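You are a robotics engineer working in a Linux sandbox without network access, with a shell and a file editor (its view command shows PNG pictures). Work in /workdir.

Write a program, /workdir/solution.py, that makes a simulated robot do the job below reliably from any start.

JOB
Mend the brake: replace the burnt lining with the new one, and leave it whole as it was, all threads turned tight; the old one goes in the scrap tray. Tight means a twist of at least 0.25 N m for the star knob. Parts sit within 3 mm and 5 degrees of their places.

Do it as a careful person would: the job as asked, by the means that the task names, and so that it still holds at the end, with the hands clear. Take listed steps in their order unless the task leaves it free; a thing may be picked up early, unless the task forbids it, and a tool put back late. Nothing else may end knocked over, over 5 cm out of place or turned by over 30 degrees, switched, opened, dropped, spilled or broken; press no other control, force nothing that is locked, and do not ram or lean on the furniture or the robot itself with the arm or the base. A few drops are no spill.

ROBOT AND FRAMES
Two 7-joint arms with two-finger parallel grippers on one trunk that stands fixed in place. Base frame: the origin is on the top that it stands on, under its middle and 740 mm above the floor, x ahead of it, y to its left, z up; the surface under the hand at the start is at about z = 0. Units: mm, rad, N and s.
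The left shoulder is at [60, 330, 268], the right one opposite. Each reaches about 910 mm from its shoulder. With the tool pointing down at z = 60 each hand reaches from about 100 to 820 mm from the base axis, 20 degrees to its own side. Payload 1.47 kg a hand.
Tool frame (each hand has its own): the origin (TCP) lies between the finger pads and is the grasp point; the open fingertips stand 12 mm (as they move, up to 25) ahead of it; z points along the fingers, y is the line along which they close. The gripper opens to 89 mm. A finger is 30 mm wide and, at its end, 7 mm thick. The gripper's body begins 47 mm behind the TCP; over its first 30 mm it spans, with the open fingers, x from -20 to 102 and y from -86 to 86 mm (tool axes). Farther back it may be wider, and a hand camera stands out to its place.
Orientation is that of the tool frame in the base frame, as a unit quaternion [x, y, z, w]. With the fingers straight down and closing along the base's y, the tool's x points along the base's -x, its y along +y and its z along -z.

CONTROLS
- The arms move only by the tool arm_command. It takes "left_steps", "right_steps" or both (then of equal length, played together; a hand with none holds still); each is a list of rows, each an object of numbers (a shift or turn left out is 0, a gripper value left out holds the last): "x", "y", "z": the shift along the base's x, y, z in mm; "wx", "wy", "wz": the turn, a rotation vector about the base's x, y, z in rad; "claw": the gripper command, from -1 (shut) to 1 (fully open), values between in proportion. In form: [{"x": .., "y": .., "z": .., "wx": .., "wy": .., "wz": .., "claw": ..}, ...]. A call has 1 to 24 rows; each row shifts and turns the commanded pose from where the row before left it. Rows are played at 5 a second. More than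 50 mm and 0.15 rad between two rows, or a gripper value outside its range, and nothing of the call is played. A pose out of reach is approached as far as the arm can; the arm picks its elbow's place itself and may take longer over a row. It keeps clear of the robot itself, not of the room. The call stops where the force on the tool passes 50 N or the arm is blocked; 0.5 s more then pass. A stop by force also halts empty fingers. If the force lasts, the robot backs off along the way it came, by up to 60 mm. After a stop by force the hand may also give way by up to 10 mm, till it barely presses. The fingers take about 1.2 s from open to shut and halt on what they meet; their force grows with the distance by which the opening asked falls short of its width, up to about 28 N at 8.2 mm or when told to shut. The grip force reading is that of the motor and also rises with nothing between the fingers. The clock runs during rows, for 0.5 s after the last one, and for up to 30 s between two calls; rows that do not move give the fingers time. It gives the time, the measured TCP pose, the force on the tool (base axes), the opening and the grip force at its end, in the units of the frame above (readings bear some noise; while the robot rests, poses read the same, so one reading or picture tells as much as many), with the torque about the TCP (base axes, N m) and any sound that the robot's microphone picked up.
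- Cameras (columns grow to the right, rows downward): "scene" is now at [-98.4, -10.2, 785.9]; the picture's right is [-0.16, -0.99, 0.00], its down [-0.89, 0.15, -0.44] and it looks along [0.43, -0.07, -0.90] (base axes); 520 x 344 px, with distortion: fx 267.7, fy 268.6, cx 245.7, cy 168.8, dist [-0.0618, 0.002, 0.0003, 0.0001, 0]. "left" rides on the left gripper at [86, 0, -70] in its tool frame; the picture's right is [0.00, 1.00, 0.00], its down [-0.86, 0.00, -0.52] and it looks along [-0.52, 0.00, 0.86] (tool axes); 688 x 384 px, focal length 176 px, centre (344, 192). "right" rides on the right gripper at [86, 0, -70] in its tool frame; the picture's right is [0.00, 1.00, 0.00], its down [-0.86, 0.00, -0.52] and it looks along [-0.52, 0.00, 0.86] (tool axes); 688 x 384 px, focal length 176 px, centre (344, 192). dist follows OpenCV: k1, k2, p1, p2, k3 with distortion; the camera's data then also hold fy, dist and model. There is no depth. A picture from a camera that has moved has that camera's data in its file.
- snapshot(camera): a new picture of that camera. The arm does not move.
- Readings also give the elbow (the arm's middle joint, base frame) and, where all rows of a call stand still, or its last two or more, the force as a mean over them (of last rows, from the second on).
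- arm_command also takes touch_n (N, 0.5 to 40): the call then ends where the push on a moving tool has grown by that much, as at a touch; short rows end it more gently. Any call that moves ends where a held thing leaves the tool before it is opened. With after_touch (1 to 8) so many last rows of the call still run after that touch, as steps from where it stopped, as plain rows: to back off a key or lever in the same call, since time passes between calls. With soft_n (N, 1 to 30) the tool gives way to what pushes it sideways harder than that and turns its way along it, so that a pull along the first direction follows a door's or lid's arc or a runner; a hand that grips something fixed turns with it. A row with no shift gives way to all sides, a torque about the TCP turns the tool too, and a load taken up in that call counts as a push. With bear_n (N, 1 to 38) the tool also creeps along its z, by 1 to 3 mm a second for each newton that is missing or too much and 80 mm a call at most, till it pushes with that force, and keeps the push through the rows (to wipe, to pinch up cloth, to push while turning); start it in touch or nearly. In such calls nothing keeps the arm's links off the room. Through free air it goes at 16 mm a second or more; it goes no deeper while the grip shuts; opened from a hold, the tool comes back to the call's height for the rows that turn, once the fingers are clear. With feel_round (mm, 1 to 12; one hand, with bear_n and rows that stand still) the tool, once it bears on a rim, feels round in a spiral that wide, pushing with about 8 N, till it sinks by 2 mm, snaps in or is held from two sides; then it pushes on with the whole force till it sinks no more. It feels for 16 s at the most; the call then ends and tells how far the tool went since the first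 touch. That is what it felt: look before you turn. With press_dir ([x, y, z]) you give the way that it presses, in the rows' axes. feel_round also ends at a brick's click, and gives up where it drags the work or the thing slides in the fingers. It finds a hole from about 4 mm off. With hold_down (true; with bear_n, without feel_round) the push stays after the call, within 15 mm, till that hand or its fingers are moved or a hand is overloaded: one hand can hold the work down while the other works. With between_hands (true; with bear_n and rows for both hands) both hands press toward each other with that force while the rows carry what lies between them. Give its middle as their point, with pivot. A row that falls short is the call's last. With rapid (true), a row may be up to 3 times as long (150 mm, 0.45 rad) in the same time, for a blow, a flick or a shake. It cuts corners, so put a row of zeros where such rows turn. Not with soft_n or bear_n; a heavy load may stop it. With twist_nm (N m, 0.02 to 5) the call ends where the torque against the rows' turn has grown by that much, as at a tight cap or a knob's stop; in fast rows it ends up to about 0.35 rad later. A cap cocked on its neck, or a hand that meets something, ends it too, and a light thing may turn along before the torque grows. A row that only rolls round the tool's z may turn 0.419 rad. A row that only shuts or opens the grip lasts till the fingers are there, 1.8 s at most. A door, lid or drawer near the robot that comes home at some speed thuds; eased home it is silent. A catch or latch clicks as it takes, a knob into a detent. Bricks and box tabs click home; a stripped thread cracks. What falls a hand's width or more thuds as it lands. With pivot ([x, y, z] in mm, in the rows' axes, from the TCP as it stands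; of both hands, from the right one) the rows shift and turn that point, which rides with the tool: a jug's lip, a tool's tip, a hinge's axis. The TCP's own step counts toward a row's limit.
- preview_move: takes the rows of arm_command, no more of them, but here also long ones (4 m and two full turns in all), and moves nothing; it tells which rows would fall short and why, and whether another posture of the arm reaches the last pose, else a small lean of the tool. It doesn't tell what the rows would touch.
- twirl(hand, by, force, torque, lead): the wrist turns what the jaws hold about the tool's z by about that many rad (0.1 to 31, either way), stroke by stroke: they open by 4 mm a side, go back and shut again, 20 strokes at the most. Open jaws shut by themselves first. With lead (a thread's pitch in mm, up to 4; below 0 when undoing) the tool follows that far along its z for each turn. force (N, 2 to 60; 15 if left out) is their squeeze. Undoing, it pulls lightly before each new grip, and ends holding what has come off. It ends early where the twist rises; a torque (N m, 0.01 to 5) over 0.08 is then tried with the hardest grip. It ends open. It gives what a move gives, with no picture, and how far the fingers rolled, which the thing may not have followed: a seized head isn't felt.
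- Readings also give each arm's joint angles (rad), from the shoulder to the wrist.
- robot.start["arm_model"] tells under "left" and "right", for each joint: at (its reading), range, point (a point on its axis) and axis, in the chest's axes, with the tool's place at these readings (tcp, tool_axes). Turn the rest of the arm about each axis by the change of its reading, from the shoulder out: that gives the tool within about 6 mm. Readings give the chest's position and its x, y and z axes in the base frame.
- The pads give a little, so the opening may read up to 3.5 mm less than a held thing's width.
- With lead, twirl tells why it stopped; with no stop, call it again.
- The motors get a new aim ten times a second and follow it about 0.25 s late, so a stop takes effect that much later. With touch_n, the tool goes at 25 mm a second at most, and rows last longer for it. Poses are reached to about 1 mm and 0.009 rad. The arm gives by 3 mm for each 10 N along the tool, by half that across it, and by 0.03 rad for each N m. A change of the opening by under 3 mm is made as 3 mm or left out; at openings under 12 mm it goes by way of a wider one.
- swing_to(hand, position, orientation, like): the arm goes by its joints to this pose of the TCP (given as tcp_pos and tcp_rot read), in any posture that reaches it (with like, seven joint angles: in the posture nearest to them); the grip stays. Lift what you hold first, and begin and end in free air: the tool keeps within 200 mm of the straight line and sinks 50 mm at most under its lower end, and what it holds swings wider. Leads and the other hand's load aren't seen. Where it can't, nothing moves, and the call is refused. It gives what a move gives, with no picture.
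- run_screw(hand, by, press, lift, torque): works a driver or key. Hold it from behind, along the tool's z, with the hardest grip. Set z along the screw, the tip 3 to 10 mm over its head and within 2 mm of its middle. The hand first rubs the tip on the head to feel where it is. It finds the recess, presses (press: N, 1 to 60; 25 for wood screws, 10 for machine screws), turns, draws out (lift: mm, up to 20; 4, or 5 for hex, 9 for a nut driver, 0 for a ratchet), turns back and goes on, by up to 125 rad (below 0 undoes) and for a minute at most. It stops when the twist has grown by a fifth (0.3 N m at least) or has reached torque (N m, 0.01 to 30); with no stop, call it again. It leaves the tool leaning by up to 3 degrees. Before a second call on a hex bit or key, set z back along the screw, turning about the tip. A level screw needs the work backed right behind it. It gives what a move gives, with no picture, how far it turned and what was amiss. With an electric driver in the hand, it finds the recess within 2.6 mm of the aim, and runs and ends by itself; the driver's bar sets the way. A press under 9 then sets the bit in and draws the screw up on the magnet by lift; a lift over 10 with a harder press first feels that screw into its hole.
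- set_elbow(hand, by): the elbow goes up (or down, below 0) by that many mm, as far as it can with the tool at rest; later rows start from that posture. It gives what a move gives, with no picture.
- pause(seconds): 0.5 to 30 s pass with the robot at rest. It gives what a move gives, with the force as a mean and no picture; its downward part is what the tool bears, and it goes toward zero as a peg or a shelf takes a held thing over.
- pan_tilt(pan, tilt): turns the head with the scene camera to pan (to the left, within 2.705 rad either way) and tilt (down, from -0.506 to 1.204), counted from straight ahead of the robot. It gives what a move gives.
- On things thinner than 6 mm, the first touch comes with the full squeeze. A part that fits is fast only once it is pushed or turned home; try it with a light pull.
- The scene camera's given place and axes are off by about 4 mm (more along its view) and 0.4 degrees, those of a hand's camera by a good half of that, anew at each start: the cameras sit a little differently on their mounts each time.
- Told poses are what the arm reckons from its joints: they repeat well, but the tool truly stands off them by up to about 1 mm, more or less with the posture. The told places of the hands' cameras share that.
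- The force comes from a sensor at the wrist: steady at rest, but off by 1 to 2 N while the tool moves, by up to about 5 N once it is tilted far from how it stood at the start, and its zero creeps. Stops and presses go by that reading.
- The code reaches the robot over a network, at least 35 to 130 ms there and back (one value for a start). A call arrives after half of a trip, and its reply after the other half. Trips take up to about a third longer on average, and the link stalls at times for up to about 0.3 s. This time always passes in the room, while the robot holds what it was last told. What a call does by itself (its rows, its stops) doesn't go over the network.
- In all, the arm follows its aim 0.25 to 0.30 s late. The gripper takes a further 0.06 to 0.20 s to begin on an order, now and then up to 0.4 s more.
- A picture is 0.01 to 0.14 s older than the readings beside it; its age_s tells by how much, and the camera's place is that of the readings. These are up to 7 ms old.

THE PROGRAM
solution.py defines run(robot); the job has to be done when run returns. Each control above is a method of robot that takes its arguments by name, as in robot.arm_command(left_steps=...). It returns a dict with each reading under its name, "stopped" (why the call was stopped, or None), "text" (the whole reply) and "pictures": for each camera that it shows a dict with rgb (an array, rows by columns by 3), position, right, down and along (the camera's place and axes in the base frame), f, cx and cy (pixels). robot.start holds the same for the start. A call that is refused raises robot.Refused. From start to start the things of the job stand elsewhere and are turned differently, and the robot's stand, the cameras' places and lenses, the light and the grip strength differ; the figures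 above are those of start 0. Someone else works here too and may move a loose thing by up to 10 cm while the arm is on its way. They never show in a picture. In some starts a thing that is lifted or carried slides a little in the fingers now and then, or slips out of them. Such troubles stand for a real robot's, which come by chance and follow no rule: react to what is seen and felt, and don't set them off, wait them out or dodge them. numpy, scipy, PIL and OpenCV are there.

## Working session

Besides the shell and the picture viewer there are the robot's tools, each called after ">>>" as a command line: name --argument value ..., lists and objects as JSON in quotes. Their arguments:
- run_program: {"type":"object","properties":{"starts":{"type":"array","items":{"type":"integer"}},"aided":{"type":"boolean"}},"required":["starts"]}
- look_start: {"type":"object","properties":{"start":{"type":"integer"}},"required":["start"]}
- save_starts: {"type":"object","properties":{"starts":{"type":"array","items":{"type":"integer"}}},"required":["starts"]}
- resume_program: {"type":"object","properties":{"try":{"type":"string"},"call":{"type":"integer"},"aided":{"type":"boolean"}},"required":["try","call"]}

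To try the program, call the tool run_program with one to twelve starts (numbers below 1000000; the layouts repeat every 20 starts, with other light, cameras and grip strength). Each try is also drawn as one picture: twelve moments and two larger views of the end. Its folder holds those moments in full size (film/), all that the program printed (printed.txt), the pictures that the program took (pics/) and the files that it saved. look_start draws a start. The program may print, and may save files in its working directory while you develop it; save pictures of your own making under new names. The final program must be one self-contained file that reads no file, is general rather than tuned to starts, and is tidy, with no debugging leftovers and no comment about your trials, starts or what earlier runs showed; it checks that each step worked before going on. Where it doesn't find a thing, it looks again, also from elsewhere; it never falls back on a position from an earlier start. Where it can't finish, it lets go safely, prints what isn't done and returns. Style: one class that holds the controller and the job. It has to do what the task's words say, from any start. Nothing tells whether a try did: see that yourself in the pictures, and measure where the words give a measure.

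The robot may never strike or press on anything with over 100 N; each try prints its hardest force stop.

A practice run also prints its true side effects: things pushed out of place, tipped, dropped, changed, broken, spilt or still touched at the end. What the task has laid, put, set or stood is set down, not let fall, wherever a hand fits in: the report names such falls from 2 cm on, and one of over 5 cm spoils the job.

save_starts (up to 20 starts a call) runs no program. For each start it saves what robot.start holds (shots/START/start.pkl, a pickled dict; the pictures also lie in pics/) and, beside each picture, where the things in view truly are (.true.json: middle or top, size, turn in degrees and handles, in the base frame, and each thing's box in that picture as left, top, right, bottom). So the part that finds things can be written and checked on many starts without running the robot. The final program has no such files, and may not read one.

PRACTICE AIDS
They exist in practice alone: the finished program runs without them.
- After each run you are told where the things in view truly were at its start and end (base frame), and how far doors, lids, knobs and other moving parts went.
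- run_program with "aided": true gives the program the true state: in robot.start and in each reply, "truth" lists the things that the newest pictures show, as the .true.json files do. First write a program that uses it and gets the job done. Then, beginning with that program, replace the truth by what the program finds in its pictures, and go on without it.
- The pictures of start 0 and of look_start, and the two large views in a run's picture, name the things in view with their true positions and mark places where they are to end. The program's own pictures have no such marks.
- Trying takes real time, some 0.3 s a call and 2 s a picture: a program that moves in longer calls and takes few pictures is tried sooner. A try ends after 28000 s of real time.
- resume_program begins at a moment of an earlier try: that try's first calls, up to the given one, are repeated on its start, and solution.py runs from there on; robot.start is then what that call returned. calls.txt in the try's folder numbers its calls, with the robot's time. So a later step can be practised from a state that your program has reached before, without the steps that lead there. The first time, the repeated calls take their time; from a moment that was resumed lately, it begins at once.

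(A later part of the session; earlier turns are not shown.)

>>> run_program --starts '[222,223,224,225,226,227,228,229,230,231,232,233]'

```text
start 222: the program ran to its end; ended at 649 s after 392 calls; force stops 0; side effects: none; picture: runs/080_start222/film.png
truly, at the start (base frame, mm): lining middle [125.0, 180.0, 6.0], turned -51.0 degrees; brake disc middle [260.0, 150.0, 58.0], turned -90.0 degrees; lining middle [272.0, 150.0, 69.0], turned -90.0 degrees; spring plate middle [260.0, 150.0, 91.0], turned -90.0 degrees; star knob middle [260.0, 150.0, 119.0], turned -90.0 degrees; burnt lining middle [272.0, 150.0, 46.0], turned -90.0 degrees; scrap top [187.0, 0.0, 4.0], turned -121.0 degrees; brake leaflet middle [522.0, 94.0, 133.0], turned -91.0 degrees; scrap tray middle [187.0, 0.0, 13.0], turned -121.0 degrees
truly, at the end (base frame, mm): lining middle [271.0, 151.0, 46.0], turned -90.0 degrees; brake disc middle [260.0, 150.0, 57.0], turned -3.0 degrees; lining middle [272.0, 150.0, 69.0], turned -90.0 degrees; spring plate middle [260.0, 149.0, 91.0], turned -57.0 degrees; star knob middle [260.0, 150.0, 119.0], turned -34.0 degrees; burnt lining middle [187.0, -1.0, 10.0], turned 150.0 degrees; scrap top [187.0, 0.0, 4.0], turned -121.0 degrees; brake leaflet middle [522.0, 94.0, 133.0], turned -91.0 degrees; scrap tray middle [187.0, 0.0, 13.0], turned -121.0 degrees
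The brake is mended.

start 223: the program ran to its end; ended at 640 s after 372 calls; force stops 0; side effects: none; picture: runs/080_start223/film.png
truly, at the start (base frame, mm): lining middle [212.0, 223.0, 6.0], turned -65.0 degrees; brake disc middle [260.0, 100.0, 58.0], turned -90.0 degrees; lining middle [272.0, 100.0, 69.0], turned -90.0 degrees; spring plate middle [260.0, 100.0, 91.0], turned -90.0 degrees; star knob middle [260.0, 100.0, 119.0], turned -90.0 degrees; burnt lining middle [272.0, 100.0, 46.0], turned -90.0 degrees; scrap top [214.0, -81.0, 4.0], turned -78.0 degrees; brake leaflet middle [545.0, -25.0, 133.0], turned -79.0 degrees; scrap tray middle [214.0, -81.0, 13.0], turned -78.0 degrees
truly, at the end (base frame, mm): lining middle [270.0, 100.0, 46.0], turned -90.0 degrees; brake disc middle [260.0, 100.0, 57.0], turned -89.0 degrees; lining middle [272.0, 100.0, 69.0], turned -90.0 degrees; spring plate middle [260.0, 99.0, 91.0], turned -87.0 degrees; star knob middle [260.0, 100.0, 119.0], turned 58.0 degrees; burnt lining middle [214.0, -83.0, 10.0], turned -168.0 degrees; scrap top [214.0, -81.0, 4.0], turned -78.0 degrees; scrap tray middle [214.0, -81.0, 13.0], turned -78.0 degrees; brake leaflet middle [545.0, -25.0, 133.0], turned -79.0 degrees
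The brake is mended.

start 224: the program ran to its end; ended at 603 s after 378 calls; force stops 0; side effects: none; picture: runs/080_start224/film.png
truly, at the start (base frame, mm): lining middle [229.0, 134.0, 6.0], turned -50.0 degrees; brake disc middle [310.0, 50.0, 58.0], turned -90.0 degrees; lining middle [322.0, 50.0, 69.0], turned -90.0 degrees; spring plate middle [310.0, 50.0, 91.0], turned -90.0 degrees; star knob middle [310.0, 50.0, 119.0], turned -90.0 degrees; burnt lining middle [322.0, 50.0, 46.0], turned -90.0 degrees; scrap top [268.0, -128.0, 4.0], turned -121.0 degrees; scrap tray middle [268.0, -128.0, 13.0], turned -121.0 degrees; brake leaflet middle [593.0, 32.0, 133.0], turned -101.0 degrees
truly, at the end (base frame, mm): lining middle [321.0, 50.0, 46.0], turned -91.0 degrees; brake disc middle [310.0, 50.0, 57.0], turned -90.0 degrees; lining middle [321.0, 50.0, 69.0], turned -90.0 degrees; spring plate middle [310.0, 49.0, 91.0], turned -87.0 degrees; star knob middle [310.0, 50.0, 119.0], turned 77.0 degrees; burnt lining middle [267.0, -129.0, 10.0], turned -121.0 degrees; scrap top [268.0, -128.0, 4.0], turned -121.0 degrees; brake leaflet middle [593.0, 32.0, 133.0], turned -101.0 degrees; scrap tray middle [268.0, -128.0, 13.0], turned -121.0 degrees
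The brake is mended.

start 225: the program ran to its end; ended at 742 s after 433 calls; force stops 0; side effects: none; picture: runs/080_start225/film.png
truly, at the start (base frame, mm): lining middle [181.0, 319.0, 6.0], turned -133.0 degrees; brake disc middle [310.0, 100.0, 58.0], turned -90.0 degrees; lining middle [322.0, 100.0, 69.0], turned -90.0 degrees; spring plate middle [310.0, 100.0, 91.0], turned -90.0 degrees; star knob middle [310.0, 100.0, 119.0], turned -90.0 degrees; burnt lining middle [322.0, 100.0, 46.0], turned -90.0 degrees; scrap top [230.0, -153.0, 4.0], turned -104.0 degrees; scrap tray middle [230.0, -153.0, 13.0], turned -104.0 degrees; brake leaflet middle [645.0, 89.0, 133.0], turned -79.0 degrees
truly, at the end (base frame, mm): lining middle [320.0, 100.0, 46.0], turned -90.0 degrees; brake disc middle [310.0, 100.0, 57.0], turned 0.0 degrees; lining middle [322.0, 100.0, 69.0], turned -90.0 degrees; spring plate middle [310.0, 99.0, 91.0], turned -94.0 degrees; star knob middle [310.0, 100.0, 119.0], turned 73.0 degrees; burnt lining middle [231.0, -151.0, 10.0], turned -171.0 degrees; scrap top [230.0, -153.0, 4.0], turned -104.0 degrees; brake leaflet middle [645.0, 89.0, 133.0], turned -79.0 degrees; scrap tray middle [230.0, -153.0, 13.0], turned -104.0 degrees
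Trying again: the new lining slipped out of the fingers.
The brake is mended.

start 226: the program ran to its end; ended at 750 s after 454 calls; force stops 0; side effects: none; picture: runs/080_start226/film.png
truly, at the start (base frame, mm): lining middle [406.0, 141.0, 6.0], turned -40.0 degrees; brake disc middle [260.0, 0.0, 58.0], turned -90.0 degrees; lining middle [272.0, 0.0, 69.0], turned -90.0 degrees; spring plate middle [260.0, 0.0, 91.0], turned -90.0 degrees; star knob middle [260.0, 0.0, 119.0], turned -90.0 degrees; burnt lining middle [272.0, 0.0, 46.0], turned -90.0 degrees; scrap top [227.0, -278.0, 4.0], turned -80.0 degrees; brake leaflet middle [616.0, -17.0, 133.0], turned -89.0 degrees; scrap tray middle [227.0, -278.0, 13.0], turned -80.0 degrees
truly, at the end (base frame, mm): lining middle [271.0, 0.0, 46.0], turned -90.0 degrees; brake disc middle [260.0, 0.0, 57.0], turned 180.0 degrees; lining middle [272.0, 0.0, 69.0], turned -90.0 degrees; spring plate middle [260.0, 0.0, 91.0], turned -90.0 degrees; star knob middle [260.0, 0.0, 119.0], turned 81.0 degrees; burnt lining middle [230.0, -278.0, 10.0], turned -79.0 degrees; scrap top [227.0, -278.0, 4.0], turned -80.0 degrees; brake leaflet middle [616.0, -17.0, 133.0], turned -89.0 degrees; scrap tray middle [227.0, -278.0, 13.0], turned -80.0 degrees
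Trying again: the new lining slipped out of the fingers.
The brake is mended.

start 227: the program ran to its end; ended at 651 s after 401 calls; force stops 0; side effects: none; picture: runs/080_start227/film.png
truly, at the start (base frame, mm): lining middle [283.0, 294.0, 6.0], turned -123.0 degrees; brake disc middle [310.0, 50.0, 58.0], turned -90.0 degrees; lining middle [322.0, 50.0, 69.0], turned -90.0 degrees; spring plate middle [310.0, 50.0, 91.0], turned -90.0 degrees; star knob middle [310.0, 50.0, 119.0], turned -90.0 degrees; burnt lining middle [322.0, 50.0, 46.0], turned -90.0 degrees; scrap top [301.0, -167.0, 4.0], turned -109.0 degrees; brake leaflet middle [560.0, 54.0, 133.0], turned -98.0 degrees; scrap tray middle [301.0, -167.0, 13.0], turned -109.0 degrees
truly, at the end (base frame, mm): lining middle [321.0, 50.0, 46.0], turned -90.0 degrees; brake disc middle [310.0, 50.0, 57.0], turned -89.0 degrees; lining middle [320.0, 50.0, 69.0], turned -90.0 degrees; spring plate middle [310.0, 49.0, 91.0], turned 17.0 degrees; star knob middle [310.0, 50.0, 119.0], turned 73.0 degrees; burnt lining middle [302.0, -169.0, 10.0], turned -132.0 degrees; scrap top [301.0, -167.0, 4.0], turned -109.0 degrees; brake leaflet middle [560.0, 54.0, 133.0], turned -98.0 degrees; scrap tray middle [301.0, -167.0, 13.0], turned -109.0 degrees
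Trying again: the spring plate slipped out of the fingers.
The brake is mended.

start 228: the program ran to its end; ended at 676 s after 442 calls; force stops 0; side effects: none; picture: runs/080_start228/film.png
truly, at the start (base frame, mm): lining middle [413.0, 184.0, 6.0], turned -37.0 degrees; brake disc middle [310.0, 50.0, 58.0], turned -90.0 degrees; lining middle [322.0, 50.0, 69.0], turned -90.0 degrees; spring plate middle [310.0, 50.0, 91.0], turned -90.0 degrees; star knob middle [310.0, 50.0, 119.0], turned -90.0 degrees; burnt lining middle [322.0, 50.0, 46.0], turned -90.0 degrees; scrap top [203.0, -200.0, 4.0], turned -129.0 degrees; brake leaflet middle [580.0, 82.0, 133.0], turned -90.0 degrees; scrap tray middle [203.0, -200.0, 13.0], turned -129.0 degrees
truly, at the end (base frame, mm): lining middle [322.0, 50.0, 46.0], turned -90.0 degrees; brake disc middle [310.0, 50.0, 57.0], turned -179.0 degrees; lining middle [322.0, 50.0, 69.0], turned -90.0 degrees; spring plate middle [310.0, 49.0, 91.0], turned -87.0 degrees; star knob middle [310.0, 50.0, 119.0], turned 73.0 degrees; burnt lining middle [203.0, -201.0, 10.0], turned 163.0 degrees; scrap top [203.0, -200.0, 4.0], turned -129.0 degrees; brake leaflet middle [580.0, 82.0, 133.0], turned -90.0 degrees; scrap tray middle [203.0, -200.0, 13.0], turned -129.0 degrees
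Trying again: the brake disc does not go down to its seat.
The brake is mended.

start 229: the program ran to its end; ended at 616 s after 382 calls; force stops 0; side effects: none; picture: runs/080_start229/film.png
truly, at the start (base frame, mm): lining middle [307.0, 268.0, 6.0], turned 83.0 degrees; brake disc middle [310.0, 100.0, 58.0], turned -90.0 degrees; lining middle [322.0, 100.0, 69.0], turned -90.0 degrees; spring plate middle [310.0, 100.0, 91.0], turned -90.0 degrees; star knob middle [310.0, 100.0, 119.0], turned -90.0 degrees; burnt lining middle [322.0, 100.0, 46.0], turned -90.0 degrees; scrap top [226.0, -163.0, 4.0], turned -123.0 degrees; brake leaflet middle [556.0, 127.0, 133.0], turned -92.0 degrees; scrap tray middle [226.0, -163.0, 13.0], turned -123.0 degrees
truly, at the end (base frame, mm): lining middle [320.0, 100.0, 46.0], turned -90.0 degrees; brake disc middle [310.0, 100.0, 57.0], turned -90.0 degrees; lining middle [322.0, 99.0, 69.0], turned -90.0 degrees; spring plate middle [310.0, 100.0, 91.0], turned -90.0 degrees; star knob middle [310.0, 100.0, 119.0], turned 87.0 degrees; burnt lining middle [225.0, -165.0, 10.0], turned 170.0 degrees; scrap top [226.0, -163.0, 4.0], turned -123.0 degrees; brake leaflet middle [556.0, 127.0, 133.0], turned -92.0 degrees; scrap tray middle [226.0, -163.0, 13.0], turned -123.0 degrees
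The brake is mended.

start 230: the program ran to its end; ended at 590 s after 351 calls; force stops 0; side effects: none; picture: runs/080_start230/film.png
truly, at the start (base frame, mm): lining middle [268.0, 143.0, 6.0], turned 127.0 degrees; brake disc middle [310.0, 50.0, 58.0], turned -90.0 degrees; lining middle [322.0, 50.0, 69.0], turned -90.0 degrees; spring plate middle [310.0, 50.0, 91.0], turned -90.0 degrees; star knob middle [310.0, 50.0, 119.0], turned -90.0 degrees; burnt lining middle [322.0, 50.0, 46.0], turned -90.0 degrees; scrap top [202.0, -193.0, 4.0], turned -87.0 degrees; scrap tray middle [202.0, -193.0, 13.0], turned -87.0 degrees; brake leaflet middle [690.0, -4.0, 133.0], turned -93.0 degrees
truly, at the end (base frame, mm): lining middle [321.0, 50.0, 46.0], turned -91.0 degrees; brake disc middle [310.0, 50.0, 57.0], turned -90.0 degrees; lining middle [321.0, 50.0, 69.0], turned -90.0 degrees; spring plate middle [310.0, 49.0, 91.0], turned -90.0 degrees; star knob middle [310.0, 50.0, 119.0], turned 78.0 degrees; burnt lining middle [202.0, -194.0, 10.0], turned -177.0 degrees; scrap top [202.0, -193.0, 4.0], turned -87.0 degrees; scrap tray middle [202.0, -193.0, 13.0], turned -87.0 degrees
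The brake is mended.

start 231: the program ran to its end; ended at 588 s after 364 calls; force stops 0; side effects: none; picture: runs/080_start231/film.png
truly, at the start (base frame, mm): lining middle [327.0, 181.0, 6.0], turned 130.0 degrees; brake disc middle [310.0, 50.0, 58.0], turned -90.0 degrees; lining middle [322.0, 50.0, 69.0], turned -90.0 degrees; spring plate middle [310.0, 50.0, 91.0], turned -90.0 degrees; star knob middle [310.0, 50.0, 119.0], turned -90.0 degrees; burnt lining middle [322.0, 50.0, 46.0], turned -90.0 degrees; scrap top [308.0, -149.0, 4.0], turned -124.0 degrees; scrap tray middle [308.0, -149.0, 13.0], turned -124.0 degrees; brake leaflet middle [620.0, -53.0, 133.0], turned -84.0 degrees
truly, at the end (base frame, mm): lining middle [320.0, 50.0, 46.0], turned -90.0 degrees; brake disc middle [310.0, 50.0, 57.0], turned -91.0 degrees; lining middle [322.0, 50.0, 69.0], turned -90.0 degrees; spring plate middle [311.0, 50.0, 91.0], turned -63.0 degrees; star knob middle [310.0, 50.0, 119.0], turned -4.0 degrees; burnt lining middle [308.0, -150.0, 10.0], turned -124.0 degrees; scrap top [308.0, -149.0, 4.0], turned -124.0 degrees; scrap tray middle [308.0, -149.0, 13.0], turned -124.0 degrees; brake leaflet middle [620.0, -53.0, 133.0], turned -84.0 degrees
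The brake is mended.

start 232: the program ran to its end; ended at 670 s after 437 calls; force stops 0; side effects: none; picture: runs/080_start232/film.png
truly, at the start (base frame, mm): lining middle [209.0, 369.0, 6.0], turned -63.0 degrees; brake disc middle [260.0, 50.0, 58.0], turned -90.0 degrees; lining middle [272.0, 50.0, 69.0], turned -90.0 degrees; spring plate middle [260.0, 50.0, 91.0], turned -90.0 degrees; star knob middle [260.0, 50.0, 119.0], turned -90.0 degrees; burnt lining middle [272.0, 50.0, 46.0], turned -90.0 degrees; scrap top [224.0, -209.0, 4.0], turned -113.0 degrees; brake leaflet middle [541.0, -54.0, 133.0], turned -90.0 degrees
truly, at the end (base frame, mm): lining middle [271.0, 50.0, 46.0], turned -90.0 degrees; brake disc middle [260.0, 50.0, 57.0], turned -1.0 degrees; lining middle [272.0, 50.0, 69.0], turned -89.0 degrees; spring plate middle [260.0, 49.0, 91.0], turned -94.0 degrees; star knob middle [260.0, 50.0, 119.0], turned 74.0 degrees; burnt lining middle [224.0, -210.0, 10.0], turned 157.0 degrees; scrap top [224.0, -209.0, 4.0], turned -113.0 degrees; brake leaflet middle [541.0, -54.0, 133.0], turned -90.0 degrees; scrap tray middle [224.0, -209.0, 13.0], turned -113.0 degrees
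Trying again: the new lining slipped out of the fingers.
The brake is mended.

start 233: the program ran to its end; ended at 570 s after 360 calls; force stops 0; side effects: none; picture: runs/080_start233/film.png
truly, at the start (base frame, mm): lining middle [333.0, 169.0, 6.0], turned 140.0 degrees; brake disc middle [310.0, 50.0, 58.0], turned -90.0 degrees; lining middle [322.0, 50.0, 69.0], turned -90.0 degrees; spring plate middle [310.0, 50.0, 91.0], turned -90.0 degrees; star knob middle [310.0, 50.0, 119.0], turned -90.0 degrees; burnt lining middle [322.0, 50.0, 46.0], turned -90.0 degrees; scrap top [384.0, -162.0, 4.0], turned -58.0 degrees; scrap tray middle [384.0, -162.0, 13.0], turned -58.0 degrees; brake leaflet middle [629.0, 105.0, 133.0], turned -99.0 degrees
truly, at the end (base frame, mm): lining middle [321.0, 50.0, 46.0], turned -90.0 degrees; brake disc middle [310.0, 50.0, 57.0], turned -91.0 degrees; lining middle [321.0, 50.0, 69.0], turned -90.0 degrees; spring plate middle [310.0, 50.0, 91.0], turned -131.0 degrees; star knob middle [310.0, 50.0, 119.0], turned 90.0 degrees; burnt lining middle [384.0, -161.0, 10.0], turned -147.0 degrees; scrap top [384.0, -162.0, 4.0], turned -58.0 degrees; scrap tray middle [384.0, -162.0, 13.0], turned -58.0 degrees; brake leaflet middle [629.0, 105.0, 133.0], turned -99.0 degrees
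The brake is mended.
```

```bash
cd /workdir && sed -n 420,860p solution.py
```

```text
    face: points on its top that show its colour. period: the turn about z after which it looks
    the same. band: the heights between which the fingers take it. seat: its height on the brake.
    """

    def __init__(self, name, solids, face, colour, period, band=None, seat=None):
        self.name, self.solids, self.face, self.colour = name, solids, face, colour
        self.period, self.band, self.seat = period, band, seat
        self.width = 2 * max(solid.radius for solid in solids)
        self.height = max(solid.z1 for solid in solids)
        self.is_part, self.forked = band is not None, period > np.pi
        self.rim = rim_points([solid for solid in solids if solid.hole is not None])
        self.stances = [upright(0, 0, 0, yaw) for yaw in ([0] if self.is_part else np.arange(0, period, 0.13))]
        tumbles = TUMBLES[:2 if period > 1 else None] if self.is_part else ()
        self.tumbles, self.leans = [tilted(degrees) for degrees in tumbles], sum(tumbles, ())
        self.pose = None


def rim_points(solids):
    """Some points on the upper and lower rims of the solids; the origin if there are none."""
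    return np.concatenate([np.c_[thinned([solid.outline], 13)[0], np.full(13, z)]
                           for solid in solids for z in (solid.z0, solid.z1)] or [np.zeros((1, 3))])


def tilted(degrees, step=0.25):
    """Attitudes that lean by each of these angles toward all sides, about step rad apart."""
    return [rigid(turn=tilt * np.array([np.cos(way), np.sin(way), 0])) for tilt in np.radians(degrees)
            for way in np.arange(0, 2 * np.pi, step / max(np.sin(tilt), 0.01))]


def ring(radius, z):
    return np.c_[circle(radius, count=20), np.full(20, z)]


def brake_base():
    bolts = [Solid(circle(5.55, x, y, count=6), 12.7, 15.3, bevel=0.3) for x in (-33, 48.4) for y in (-48.35, 48.35)]
    solids = [Solid(box(-42.3, 58.5, -58.55, 58.55), 0, 12.7, bevel=1.5), *bolts,
              Solid(circle(28), 12.7, 36, weight=0), Solid(circle(24.9), 36, 40, bevel=0.8),
              Solid(box(-7.67, 7.67, -7.67, 7.67), 40, SHAFT_TOP),
              Solid(circle(4.8), SHAFT_TOP, STUD_TOP - 0.7, bevel=1.2), Solid(circle(4.1, 41.6), 12.7, 74, bevel=1.2)]
    face = grid((-25, -5, 15, 35), (-52, -40, 40, 52), [12.7])
    return Thing("brake", solids, face, BLUE, 2 * np.pi)


def lining(name, seat):
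    fork = [box(24, 36.95, -10, 10), box(36.95, 49.2, 4.67, 10), box(36.95, 49.2, -10, -4.67)]
    solids = [Solid(circle(26), 0, 11, circle(12.5), 1.35, 0.8), *(Solid(piece, 4.1, 6.9, bevel=0.3) for piece in fork)]
    return Thing(name, solids, ring(19, 11), ORANGE, 2 * np.pi, (0, 11), seat)


def brake_disc():
    solids = [Solid(circle(25), 0, 13, box(-8.2, 8.2, -8.2, 8.2), 0.95)]
    return Thing("brake disc", solids, ring(18, 13), STEEL, np.pi / 2, (0, 13), 51)


def spring_plate():
    solids = [Solid(circle(24), 0, 8, circle(6.35), 0.55), Solid(circle(13), 8, 28.6, circle(6.35), weight=0),
              Solid(circle(15.3), 28.6, 32, circle(6.35))]
    return Thing("spring plate", solids, ring(20, 8), YELLOW, 0, (0, 8), 75)


def star_knob():
    solids = [Solid(circle(22.75, lobes=7, depth=1.87, count=84), 10, 24, circle(5.6), 0.3, 0.2, dark=True),
              Solid(circle(11), 0, 10, circle(5.6), 0.8, 0.2, dark=True)]
    return Thing("star knob", solids, ring(14, 24), BLACK, 2 * np.pi / 7, (9, 24), 107)


def scrap_tray():
    def rounded(radius):
        corners = circle(radius, count=24)
        return corners + 54 * np.sign(corners + 1e-6 * corners[:, ::-1] * [-1, 1])

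    solids = [Solid(rounded(11), 0, 25, rounded(8), 1.0), Solid(rounded(8), 0, 4, weight=0)]
    return Thing("scrap tray", solids, grid(span(52, 26), span(52, 26), [12]), RED, np.pi / 2)


# ---------------------------------------------------------------- the hand

FULL_GAP = 89.0


def fingertip(gap):
    """How far the fingertips stand ahead of the TCP."""
    return np.interp(gap, [0, 16, 28, 38, 46, 52, 56, 64, 75, 89],
                     [24.4, 25.5, 25.3, 24.6, 23.8, 22.7, 22, 20.3, 17.5, 12.4])


def hand_in_view(gap):
    """What of the hand may block its own camera's view."""
    solids, tip = [Solid(box(-20, 35, -50, 50), -110, -46)], fingertip(gap)
    for side in (-1, 1):
        solids += [Solid(box(-17, 17, *sorted([side * (gap / 2 + 0.3), side * (gap / 2 + 15)])), -47, tip + 2),
                   Solid(box(-19, 19, *sorted([side * (gap / 2 + 10), side * 90])), -60, tip - 30)]
    return solids


def hand_points(width, gap):
    """Points on the hand as it shuts from gap on a thing of that width."""
    def block(*ranges):
        return grid(*(np.linspace(low, high, 1 + int(np.ceil((high - low) / 10))) for low, high in ranges))

    tip, side = fingertip(width), gap / 2
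    half = np.concatenate([block((-15, 15), (width / 2 + 1, side + 8), (tip, tip)),
                           block((-15, 15), (side, side + 13), (-20, tip - 10)),
                           *(block((-9, 9), (side + 15 + out, side + 15 + out), (-14 - 1.2 * out, -14 - 1.2 * out))
                             for out in range(0, 33, 8)),
                           *(block((x, x), (0, 54), (-104, -54)) for x in (-23, 23)),
                           block((-21, 21), (0, 54), (-44, -44)), block((68, 103), (0, 16), (-50, -50)),
                           block((105, 105), (0, 16), (-100, -60)), block((-60, -60), (0, 22), (-130, -75)),
                           block((-50, -50), (0, 40), (-260, -140)), block((50, 50), (0, 40), (-260, -140))])
    return np.concatenate([half, half * [1, -1, 1]])


# ---------------------------------------------------------------- finding things

CHANCE_EDGE = 0.2
# How well a thing may show in pictures, from 0 to 1.
FAINT, PLAIN, CLEAR = 0.52, 0.66, 0.72
# How far a fit may shift and turn a thing: every way, or only as on a level top.
FREE, LEVEL = (3, 3, 3, 0.2, 0.2, 0.5), (3, 3, 0.1, 0.003, 0.003, 0.5)


def likely_poses(thing, pictures, attitudes, places, relief, count=4):
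    """Where the pictures may show the thing, at rest in one of the attitudes, the likeliest first."""
    shares = np.array([picture.sees(places + 10 * UP) / np.linalg.norm(places - picture.eye, axis=1) ** 2
                       for picture in pictures])
    shares /= shares.sum(0) + 1 / 700 ** 2
    best, poses = np.zeros(len(places)), np.zeros((len(places), 4, 4))
    for attitude in attitudes:
        rests = places + relief.rest(places, apply(attitude, thing.rim))[:, None] * UP
        merit = sum(share * np.mean([picture.coloured(thing.colour, rests + point)
                                     for point in apply(attitude, thing.face[::2])], axis=0)
                    for picture, share in zip(pictures, shares))
        tried = np.flatnonzero(merit > 0.35)
        outline = [apply(attitude, each) for each in thinned(visible_edges(thing.solids, attitude, 1e5 * UP)[:2], 70)]
        edges = sum(share[tried] * picture.edge_scores(*outline, rests[tried]).mean(1)
                    for picture, share in zip(pictures, shares))
        scores = np.minimum(merit[tried], 0.7) * edges
        better = tried[scores > best[tried]]
        best[tried] = np.maximum(best[tried], scores)
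        poses[better] = attitude
        poses[better, :3, 3] = rests[better]
    found = []
    while len(found) < count and best.max() > 0.06:
        found.append(poses[best.argmax()])
        best[np.linalg.norm(places - places[best.argmax()], axis=1) < 0.6 * thing.width] = 0
    return found


def edge_support(solids, picture, pose, shifts, others, count=150):
    """How well the picture shows a body's edges, with the body moved by each of the shifts.

    An edge that shows counts for it, one that is missing against it, and a hidden one not at all.
    """
    edges = visible_edges(solids, pose, picture.eye, [*picture.blockers, *others])
    points, tangents, weights = thinned(edges, count)
    shown = picture.edge_scores(apply(pose, points), tangents @ pose[:3, :3].T, shifts) - CHANCE_EDGE
    return shown @ weights * len(edges[0]) / max(len(points), 1)


def best_match(thing, pictures, guesses, shifts, others, doubts=0.0):
    """Of the guessed poses, each moved by each of the shifts, the one whose edges show best.

    doubts: how much counts against each guess from the outset.
    """
    scores = np.array([sum(edge_support(thing.solids, picture, guess, shifts, others) for picture in pictures)
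                       for guess in guesses]) - np.reshape(doubts, (-1, 1))
    guess, shift = np.unravel_index(scores.argmax(), scores.shape)
    return moved(guesses[guess], shifts[shift])


def rough_calibration(bodies, pictures):
    """The level shift of the bodies, and that of the camera on its seat, at which their edges show best."""
    shifts, offsets, steps = level_shifts(7.5), grid(*3 * [span(7.5, 1.5)]), span(15, 1.5)
    scores = 0
    for picture in pictures:
        support = sum(edge_support(solids, picture, pose, grid(*3 * [steps]), bodies[:i] + bodies[i + 1:], 60)
                      for i, (solids, pose) in enumerate(bodies))
        places = np.moveaxis(shifts[:, None] - offsets @ picture.pose[:3, :3].T - steps[0], 2, 0) / 1.5
        scores = scores + ndimage.map_coordinates(support.reshape(3 * [len(steps)]), places, order=1, mode="nearest")
    shift, offset = np.unravel_index(scores.argmax(), scores.shape)
    return shifts[shift], offsets[offset]


def headings(thing, pose, reach=np.pi, step=0.1):
    """The pose turned about its own z, by up to reach either way."""
    return [pose @ upright(0, 0, 0, turn) for turn in span(min(reach, thing.period / 2), step)]


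def farther(pose, eye, share):
    """The pose moved away from the eye, so that a body there looks smaller by that share."""
    return moved(pose, share * (apply(pose, 8 * UP) - eye))


def fitted(thing, pictures, guess, slack, others, axes=np.eye(3)):
    """The pose near guess that fits the pictures, and how well (0 to 1) edges and colour agree with it.

    slack: how far it is expected to lie from guess, along and about the given axes. Light and blur
    change how large a thing looks, so its size is left a little free.
    """
    def pose_at(values):
        return moved(guess, axes @ values[:3], axes @ values[3:6])

    def layout(values):
        return [(picture.pose, farther(pose_at(values), picture.eye, values[6])) for picture in pictures]

    values, share = fit_edges([(picture, thing.solids, others) for picture in pictures], layout,
                              (*slack, 0.006 * thing.is_part + 1e-5), (2, 1.5, 1, 0.8, 0.8))
    pose = pose_at(values)
    face = apply(pose, thing.face)
    coloured = np.concatenate([picture.coloured(thing.colour, face[picture.sees(face, [(thing.solids, pose), *others])])
                               for picture in pictures])
    return pose, share * min(1.0, (coloured.sum() + 1) / (0.5 * len(coloured) + 1))


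def resting_pose(thing, pictures, guess, shifts, turn, others):
    """The pose that fits the pictures, from guess moved by one of the shifts and likely turned by less than turn."""
    guesses = headings(thing, guess)
    doubts = [6.0 * (norm(difference(pose, guess)[1]) > turn + 0.01) for pose in guesses]
    guess = best_match(thing, pictures, guesses, shifts, others, doubts)
    guess = best_match(thing, pictures, headings(thing, guess, 0.12, 0.03), level_shifts(1, 0.5), others)
    tell_lean = np.sin(tilt_of(guess)) > 0.05 and len(pictures) > 1
    return fitted(thing, pictures, guess, FREE if tell_lean else LEVEL, others)


def in_plain_view(thing, pictures, pose, others):
    """How much of the thing's main body (0 to 1) at that pose the best of the pictures shows in its own colour."""
    core = apply(pose, rim_points(thing.solids[:1]) * [0.8, 0.8, 1])
    shares = []
    for picture in pictures:
        own = hidden_by([([solid for solid in thing.solids[1:] if solid.weight], pose)], core, picture.eye)
        shown = picture.sees(core, others) & picture.coloured(thing.colour, core)
        shares.append((shown & ~own).sum() / max((~own).sum(), 8))
    return max(shares)


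def near_colour(thing, pictures, places):
    """Those of the places that lie near a patch which has the thing's colour and not the table's."""
    patch = level_shifts(3, 3) + 12 * UP
    marked = np.any([np.all([picture.coloured(thing.colour, places + spot) & ~picture.coloured(WOOD, places + spot)
                             for spot in patch[::2]], axis=0) & picture.sees(places + 12 * UP)
                     for picture in pictures], axis=0)
    return places[cKDTree(places[marked]).query(places, distance_upper_bound=28)[0] < 28]


def rated_pose(thing, pictures, guess, others):
    """The resting pose near guess, and how well (0 to 1) the pictures show the thing there."""
    pose, quality = resting_pose(thing, pictures, guess, level_shifts(3), np.pi, others)
    perched = apply(pose, thing.rim)[:, 2].min() > 20
    return pose, quality * min(1, in_plain_view(thing, pictures, pose, others) / 0.7) * (0.8 if perched else 1)


def lone_patches(part, pictures, places, count):
    """The places at which the pictures best show a patch of the part's colour with bare table all round."""
    def score(picture):
        inner, outer = (places + ring(radius, 12)[::2, None] for radius in (12, 38))
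        patch = picture.coloured(part.colour, inner) & ~picture.coloured(WOOD, inner)
        return patch.mean(0) * picture.coloured(WOOD, outer).mean(0) ** 2

    views = [picture.sees(places + 12 * UP) for picture in pictures]
    scores = sum(seen * score(picture) for picture, seen in zip(pictures, views)) / np.maximum(sum(views), 1)
    for _ in range(count):
        if scores.max(initial=0) > 0.35:
            near = np.linalg.norm(places - places[scores.argmax()], axis=1) < part.width
            yield places[near & (scores > 0.85 * scores.max())].mean(0)
            scores[near] = 0


def toppled_pose(part, pictures, place, relief, others):
    """The pose at which the pictures best show a part that lies any way up about that place, and how well."""
    def rated(lean):
        guesses = []
        for attitude in tilted([lean], 0.2):
            spot = (place - apply(attitude, part.height / 2 * UP)) * [1, 1, 0]
            guesses.append(moved(attitude, spot + relief.rest(spot[None], apply(attitude, part.rim)) * UP))
        return rated_pose(part, pictures, best_match(part, pictures, guesses, level_shifts(9), others), others)

    return max(map(rated, part.leans), key=lambda sighting: sighting[1])


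def sightings(thing, pictures, places, relief, others, count):
    """Poses at which the pictures seem to show the thing, each with how well, the clearest first.

    Only where it is not clearly seen standing is it looked for in other attitudes.
    """
    def rated(attitudes, spots):
        return [rated_pose(thing, pictures, guess, others)
                for guess in likely_poses(thing, pictures, attitudes, spots, relief, count)]

    found = rated(thing.stances, places)
    if thing.is_part and not any(quality > CLEAR for _, quality in found):
        places = near_colour(thing, pictures, places)
        found += [sighting for attitudes in thing.tumbles if len(places) for sighting in rated(attitudes, places)]
        patches = lone_patches(thing, pictures, places[relief.rest(places, np.zeros((1, 3))) == 0], min(count, 2))
        found += [toppled_pose(thing, pictures, place, relief, others) for place in patches]
    return sorted(found, key=lambda sighting: -sighting[1])


def caught_pose(part, pictures, seat, others):
    """The pose at which the pictures best show a part on the stud, where it may have caught askew above its seat."""
    def rated(height, attitudes):
        guesses = [raised(seat, height) @ attitude for attitude in attitudes]
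        guess = best_match(part, pictures, guesses, grid(span(8, 2), span(8, 2), span(9, 1.5)), others)
        guess, _ = resting_pose(part, pictures, guess, level_shifts(1, 0.5), np.pi, others)
        pose, quality = fitted(part, pictures, guess, FREE, others)
        return pose, quality * min(1, in_plain_view(part, pictures, pose, others) / 0.7)

    return max((rated(height, attitudes) for height in np.arange(9, STUD_TOP + 9 - part.seat, 18)
                for attitudes in ([np.eye(4)], tilted(COCKS, 0.15))), key=lambda fit: fit[1])[0]


def level_shifts(reach, step=1.5):
    return grid(span(reach, step), span(reach, step), [0])


class Relief:
    """A map of how high things stand over the table.

    berths: how far each cell lies outside the clutter (all that is no part of the job), which is taken
    to rise steeply from a little within its edge. bodies: the things of the job.
    """

    CELL, CORNER, SHAPE = 2.0, np.array([-100.0, -600.0]), (450, 650)
    MARGINS = 2, 4, 6, 10, 14, 20
    CLUTTER_HEIGHT = 270.0

    def __init__(self, berths, bodies):
        heights = np.clip(-2.8 * (berths + 6), 0, self.CLUTTER_HEIGHT).astype(np.float32)
        for solids, pose in bodies:
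            for solid in solids:
                rims = [apply(pose, np.c_[np.tile(rim, (2, 1)), np.repeat([solid.z0, solid.z1], len(rim))])
                        for rim in (solid.outline, solid.hole) if rim is not None]
                hulls = [cv2.convexHull(self.cells(rim)[:, ::-1].astype(np.int32)) for rim in rims]
                layer = cv2.fillPoly(np.zeros_like(heights), hulls, float(rims[0][:, 2].max()))
                heights = np.maximum(heights, layer)
        self.berths, self.heights = berths, heights
        self.widened = [cv2.dilate(heights, cv2.getStructuringElement(cv2.MORPH_ELLIPSE, (margin + 1, margin + 1)))
                        for margin in self.MARGINS]

    @classmethod
    def cells(cls, points):
        return np.clip(np.rint((points[..., :2] - cls.CORNER) / cls.CELL), 0, np.array(cls.SHAPE) - 1).astype(int)

    @classmethod
    def places(cls):
        return grid(*(low + cls.CELL * np.arange(count) for low, count in zip(cls.CORNER, cls.SHAPE)), [0])

    def rest(self, places, points):
        """How high the origin of a body with these points comes to lie when it is lowered at each place."""
        return np.max([self.heights[tuple(self.cells(places + point).T)] - point[2] for point in points], axis=0)

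    def berth(self, points):
        """How far those of the points that are not above the clutter keep outside it."""
        low = points[points[:, 2] < self.CLUTTER_HEIGHT]
        return self.berths[tuple(self.cells(low).T)].min(initial=np.inf)

    def room(self, points):
        """By how many mm points that come down from above pass all things; 0 where they meet one."""
        cells = tuple(self.cells(points).T)
        return max((margin for margin, heights in zip(self.MARGINS, self.widened)
                    if (points[:, 2] > heights[cells] + 1).all()), default=0)


# ---------------------------------------------------------------- the controller and the job

SHOULDER = np.array([60.0, 330.0])
TRAVEL_HEIGHT = 178.0
OPENING = 14.0
TOPPLED = 0.9
LEANS = (-0.52, 1.0), (-0.35, 0.8)
STROKE = 2 * np.pi * 5 / 7
LEAD = PITCH / (2 * np.pi)
FIRM_TWIST, LEAST_TWIST = 0.55, 0.4
PROBES = (0, 0, 0), (0, 0, 0), (0, 0, 0.045), (0, 0, -0.045), (-1.2, 0, 0), (0, 1, 0), (0, -1, 0), (1.2, 0, 0)
FELL_SHORT = "the arm fell short"
HOME = pointing_down(330, 60, 350)
PLAIN_POSTURE = [0.8, -0.1, 0.0, 1.9, 0.0, 1.5, -2.35]
TABLE = grid(np.arange(20, 640, 3.0), np.arange(-480, 600, 3.0), [0])
LOOKOUTS = [pointing_down(x, y, 270, yaw, 0.54)
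            for x, y, yaw in ((330, 60, 0), (370, -130, 0), (380, 260, 0.6), (300, -60, 1.6), (400, 130, 4.4))]


class Mishap(Exception):
    """A step did not work; it may be tried again."""


class Hopeless(Exception):
    """The job cannot be finished."""


def bearing(tool):
    return np.arctan2(tool[1, 3] - SHOULDER[1], tool[0, 3] - SHOULDER[0])


def wrist_angle(tool):
    """About what the left arm's last joint reads with the tool at this pose."""
    return wrap(yaw_and_lean(tool)[0] - bearing(tool) - np.pi)


def strain(tool):
    """How awkward a pose is for the left arm: the wrist near its stop, or the arm folded up tight."""
    twist, radius = abs(wrist_angle(tool)), norm(tool[:2, 3] - 250 * tool[:2, 2] - SHOULDER)
    return 0.05 * twist ** 2 + 15 * max(0, twist - 2.55) + max(0, 240 - radius) / 20


def line(start, end, step, turn_step, swing=None):
    """Tool poses on the way from start to end; swing is the change of yaw, where not the shortest."""
    (yaw, lean), (end_yaw, end_lean) = yaw_and_lean(start), yaw_and_lean(end)
    swing = wrap(end_yaw - yaw) if swing is None else swing
    shift = end[:3, 3] - start[:3, 3]
    count = int(np.ceil(max(norm(shift) / step, (abs(swing) + norm(end_lean - lean)) / turn_step, 1e-6)))
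    return [moved(pointing_down(*start[:3, 3], yaw + share * swing), share * shift, lean + share * (end_lean - lean))
            for share in np.arange(1, count + 1) / count]


def rows_for(start, poses):
    steps = [np.concatenate(difference(pose, before)) for before, pose in zip([start, *poses], poses)]
    return [dict(zip(("x", "y", "z", "wx", "wy", "wz"), step.tolist())) for step in steps]


class BrakeMender:
    """Takes the brake apart with the left hand, swaps the burnt lining and builds it up again."""

    def __init__(self, robot):
        self.robot, self.reading = robot, robot.start
        self.aim = self.tool
        self.mount = np.eye(4)
        self.berths = np.full(Relief.SHAPE, np.inf)
        self.held = self.grip = self.width = None
        self.choice, self.bad_choices = HOME, []
        self.tight = False
        self.brake, self.tray = brake_base(), scrap_tray()
        self.knob, self.new, self.burnt = star_knob(), lining("new lining", None), None
        self.stack = [lining("lower lining", 40), brake_disc(), lining("upper lining", 64), spring_plate(), self.knob]
        self.things = [self.brake, self.tray, self.new, *self.stack]

    # ------------------------------------------------------------ moving

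    def pose_of(self, hand):
        return rigid(self.reading[hand + "_tcp_pos"], Rotation.from_quat(self.reading[hand + "_tcp_rot"]).as_rotvec())
```

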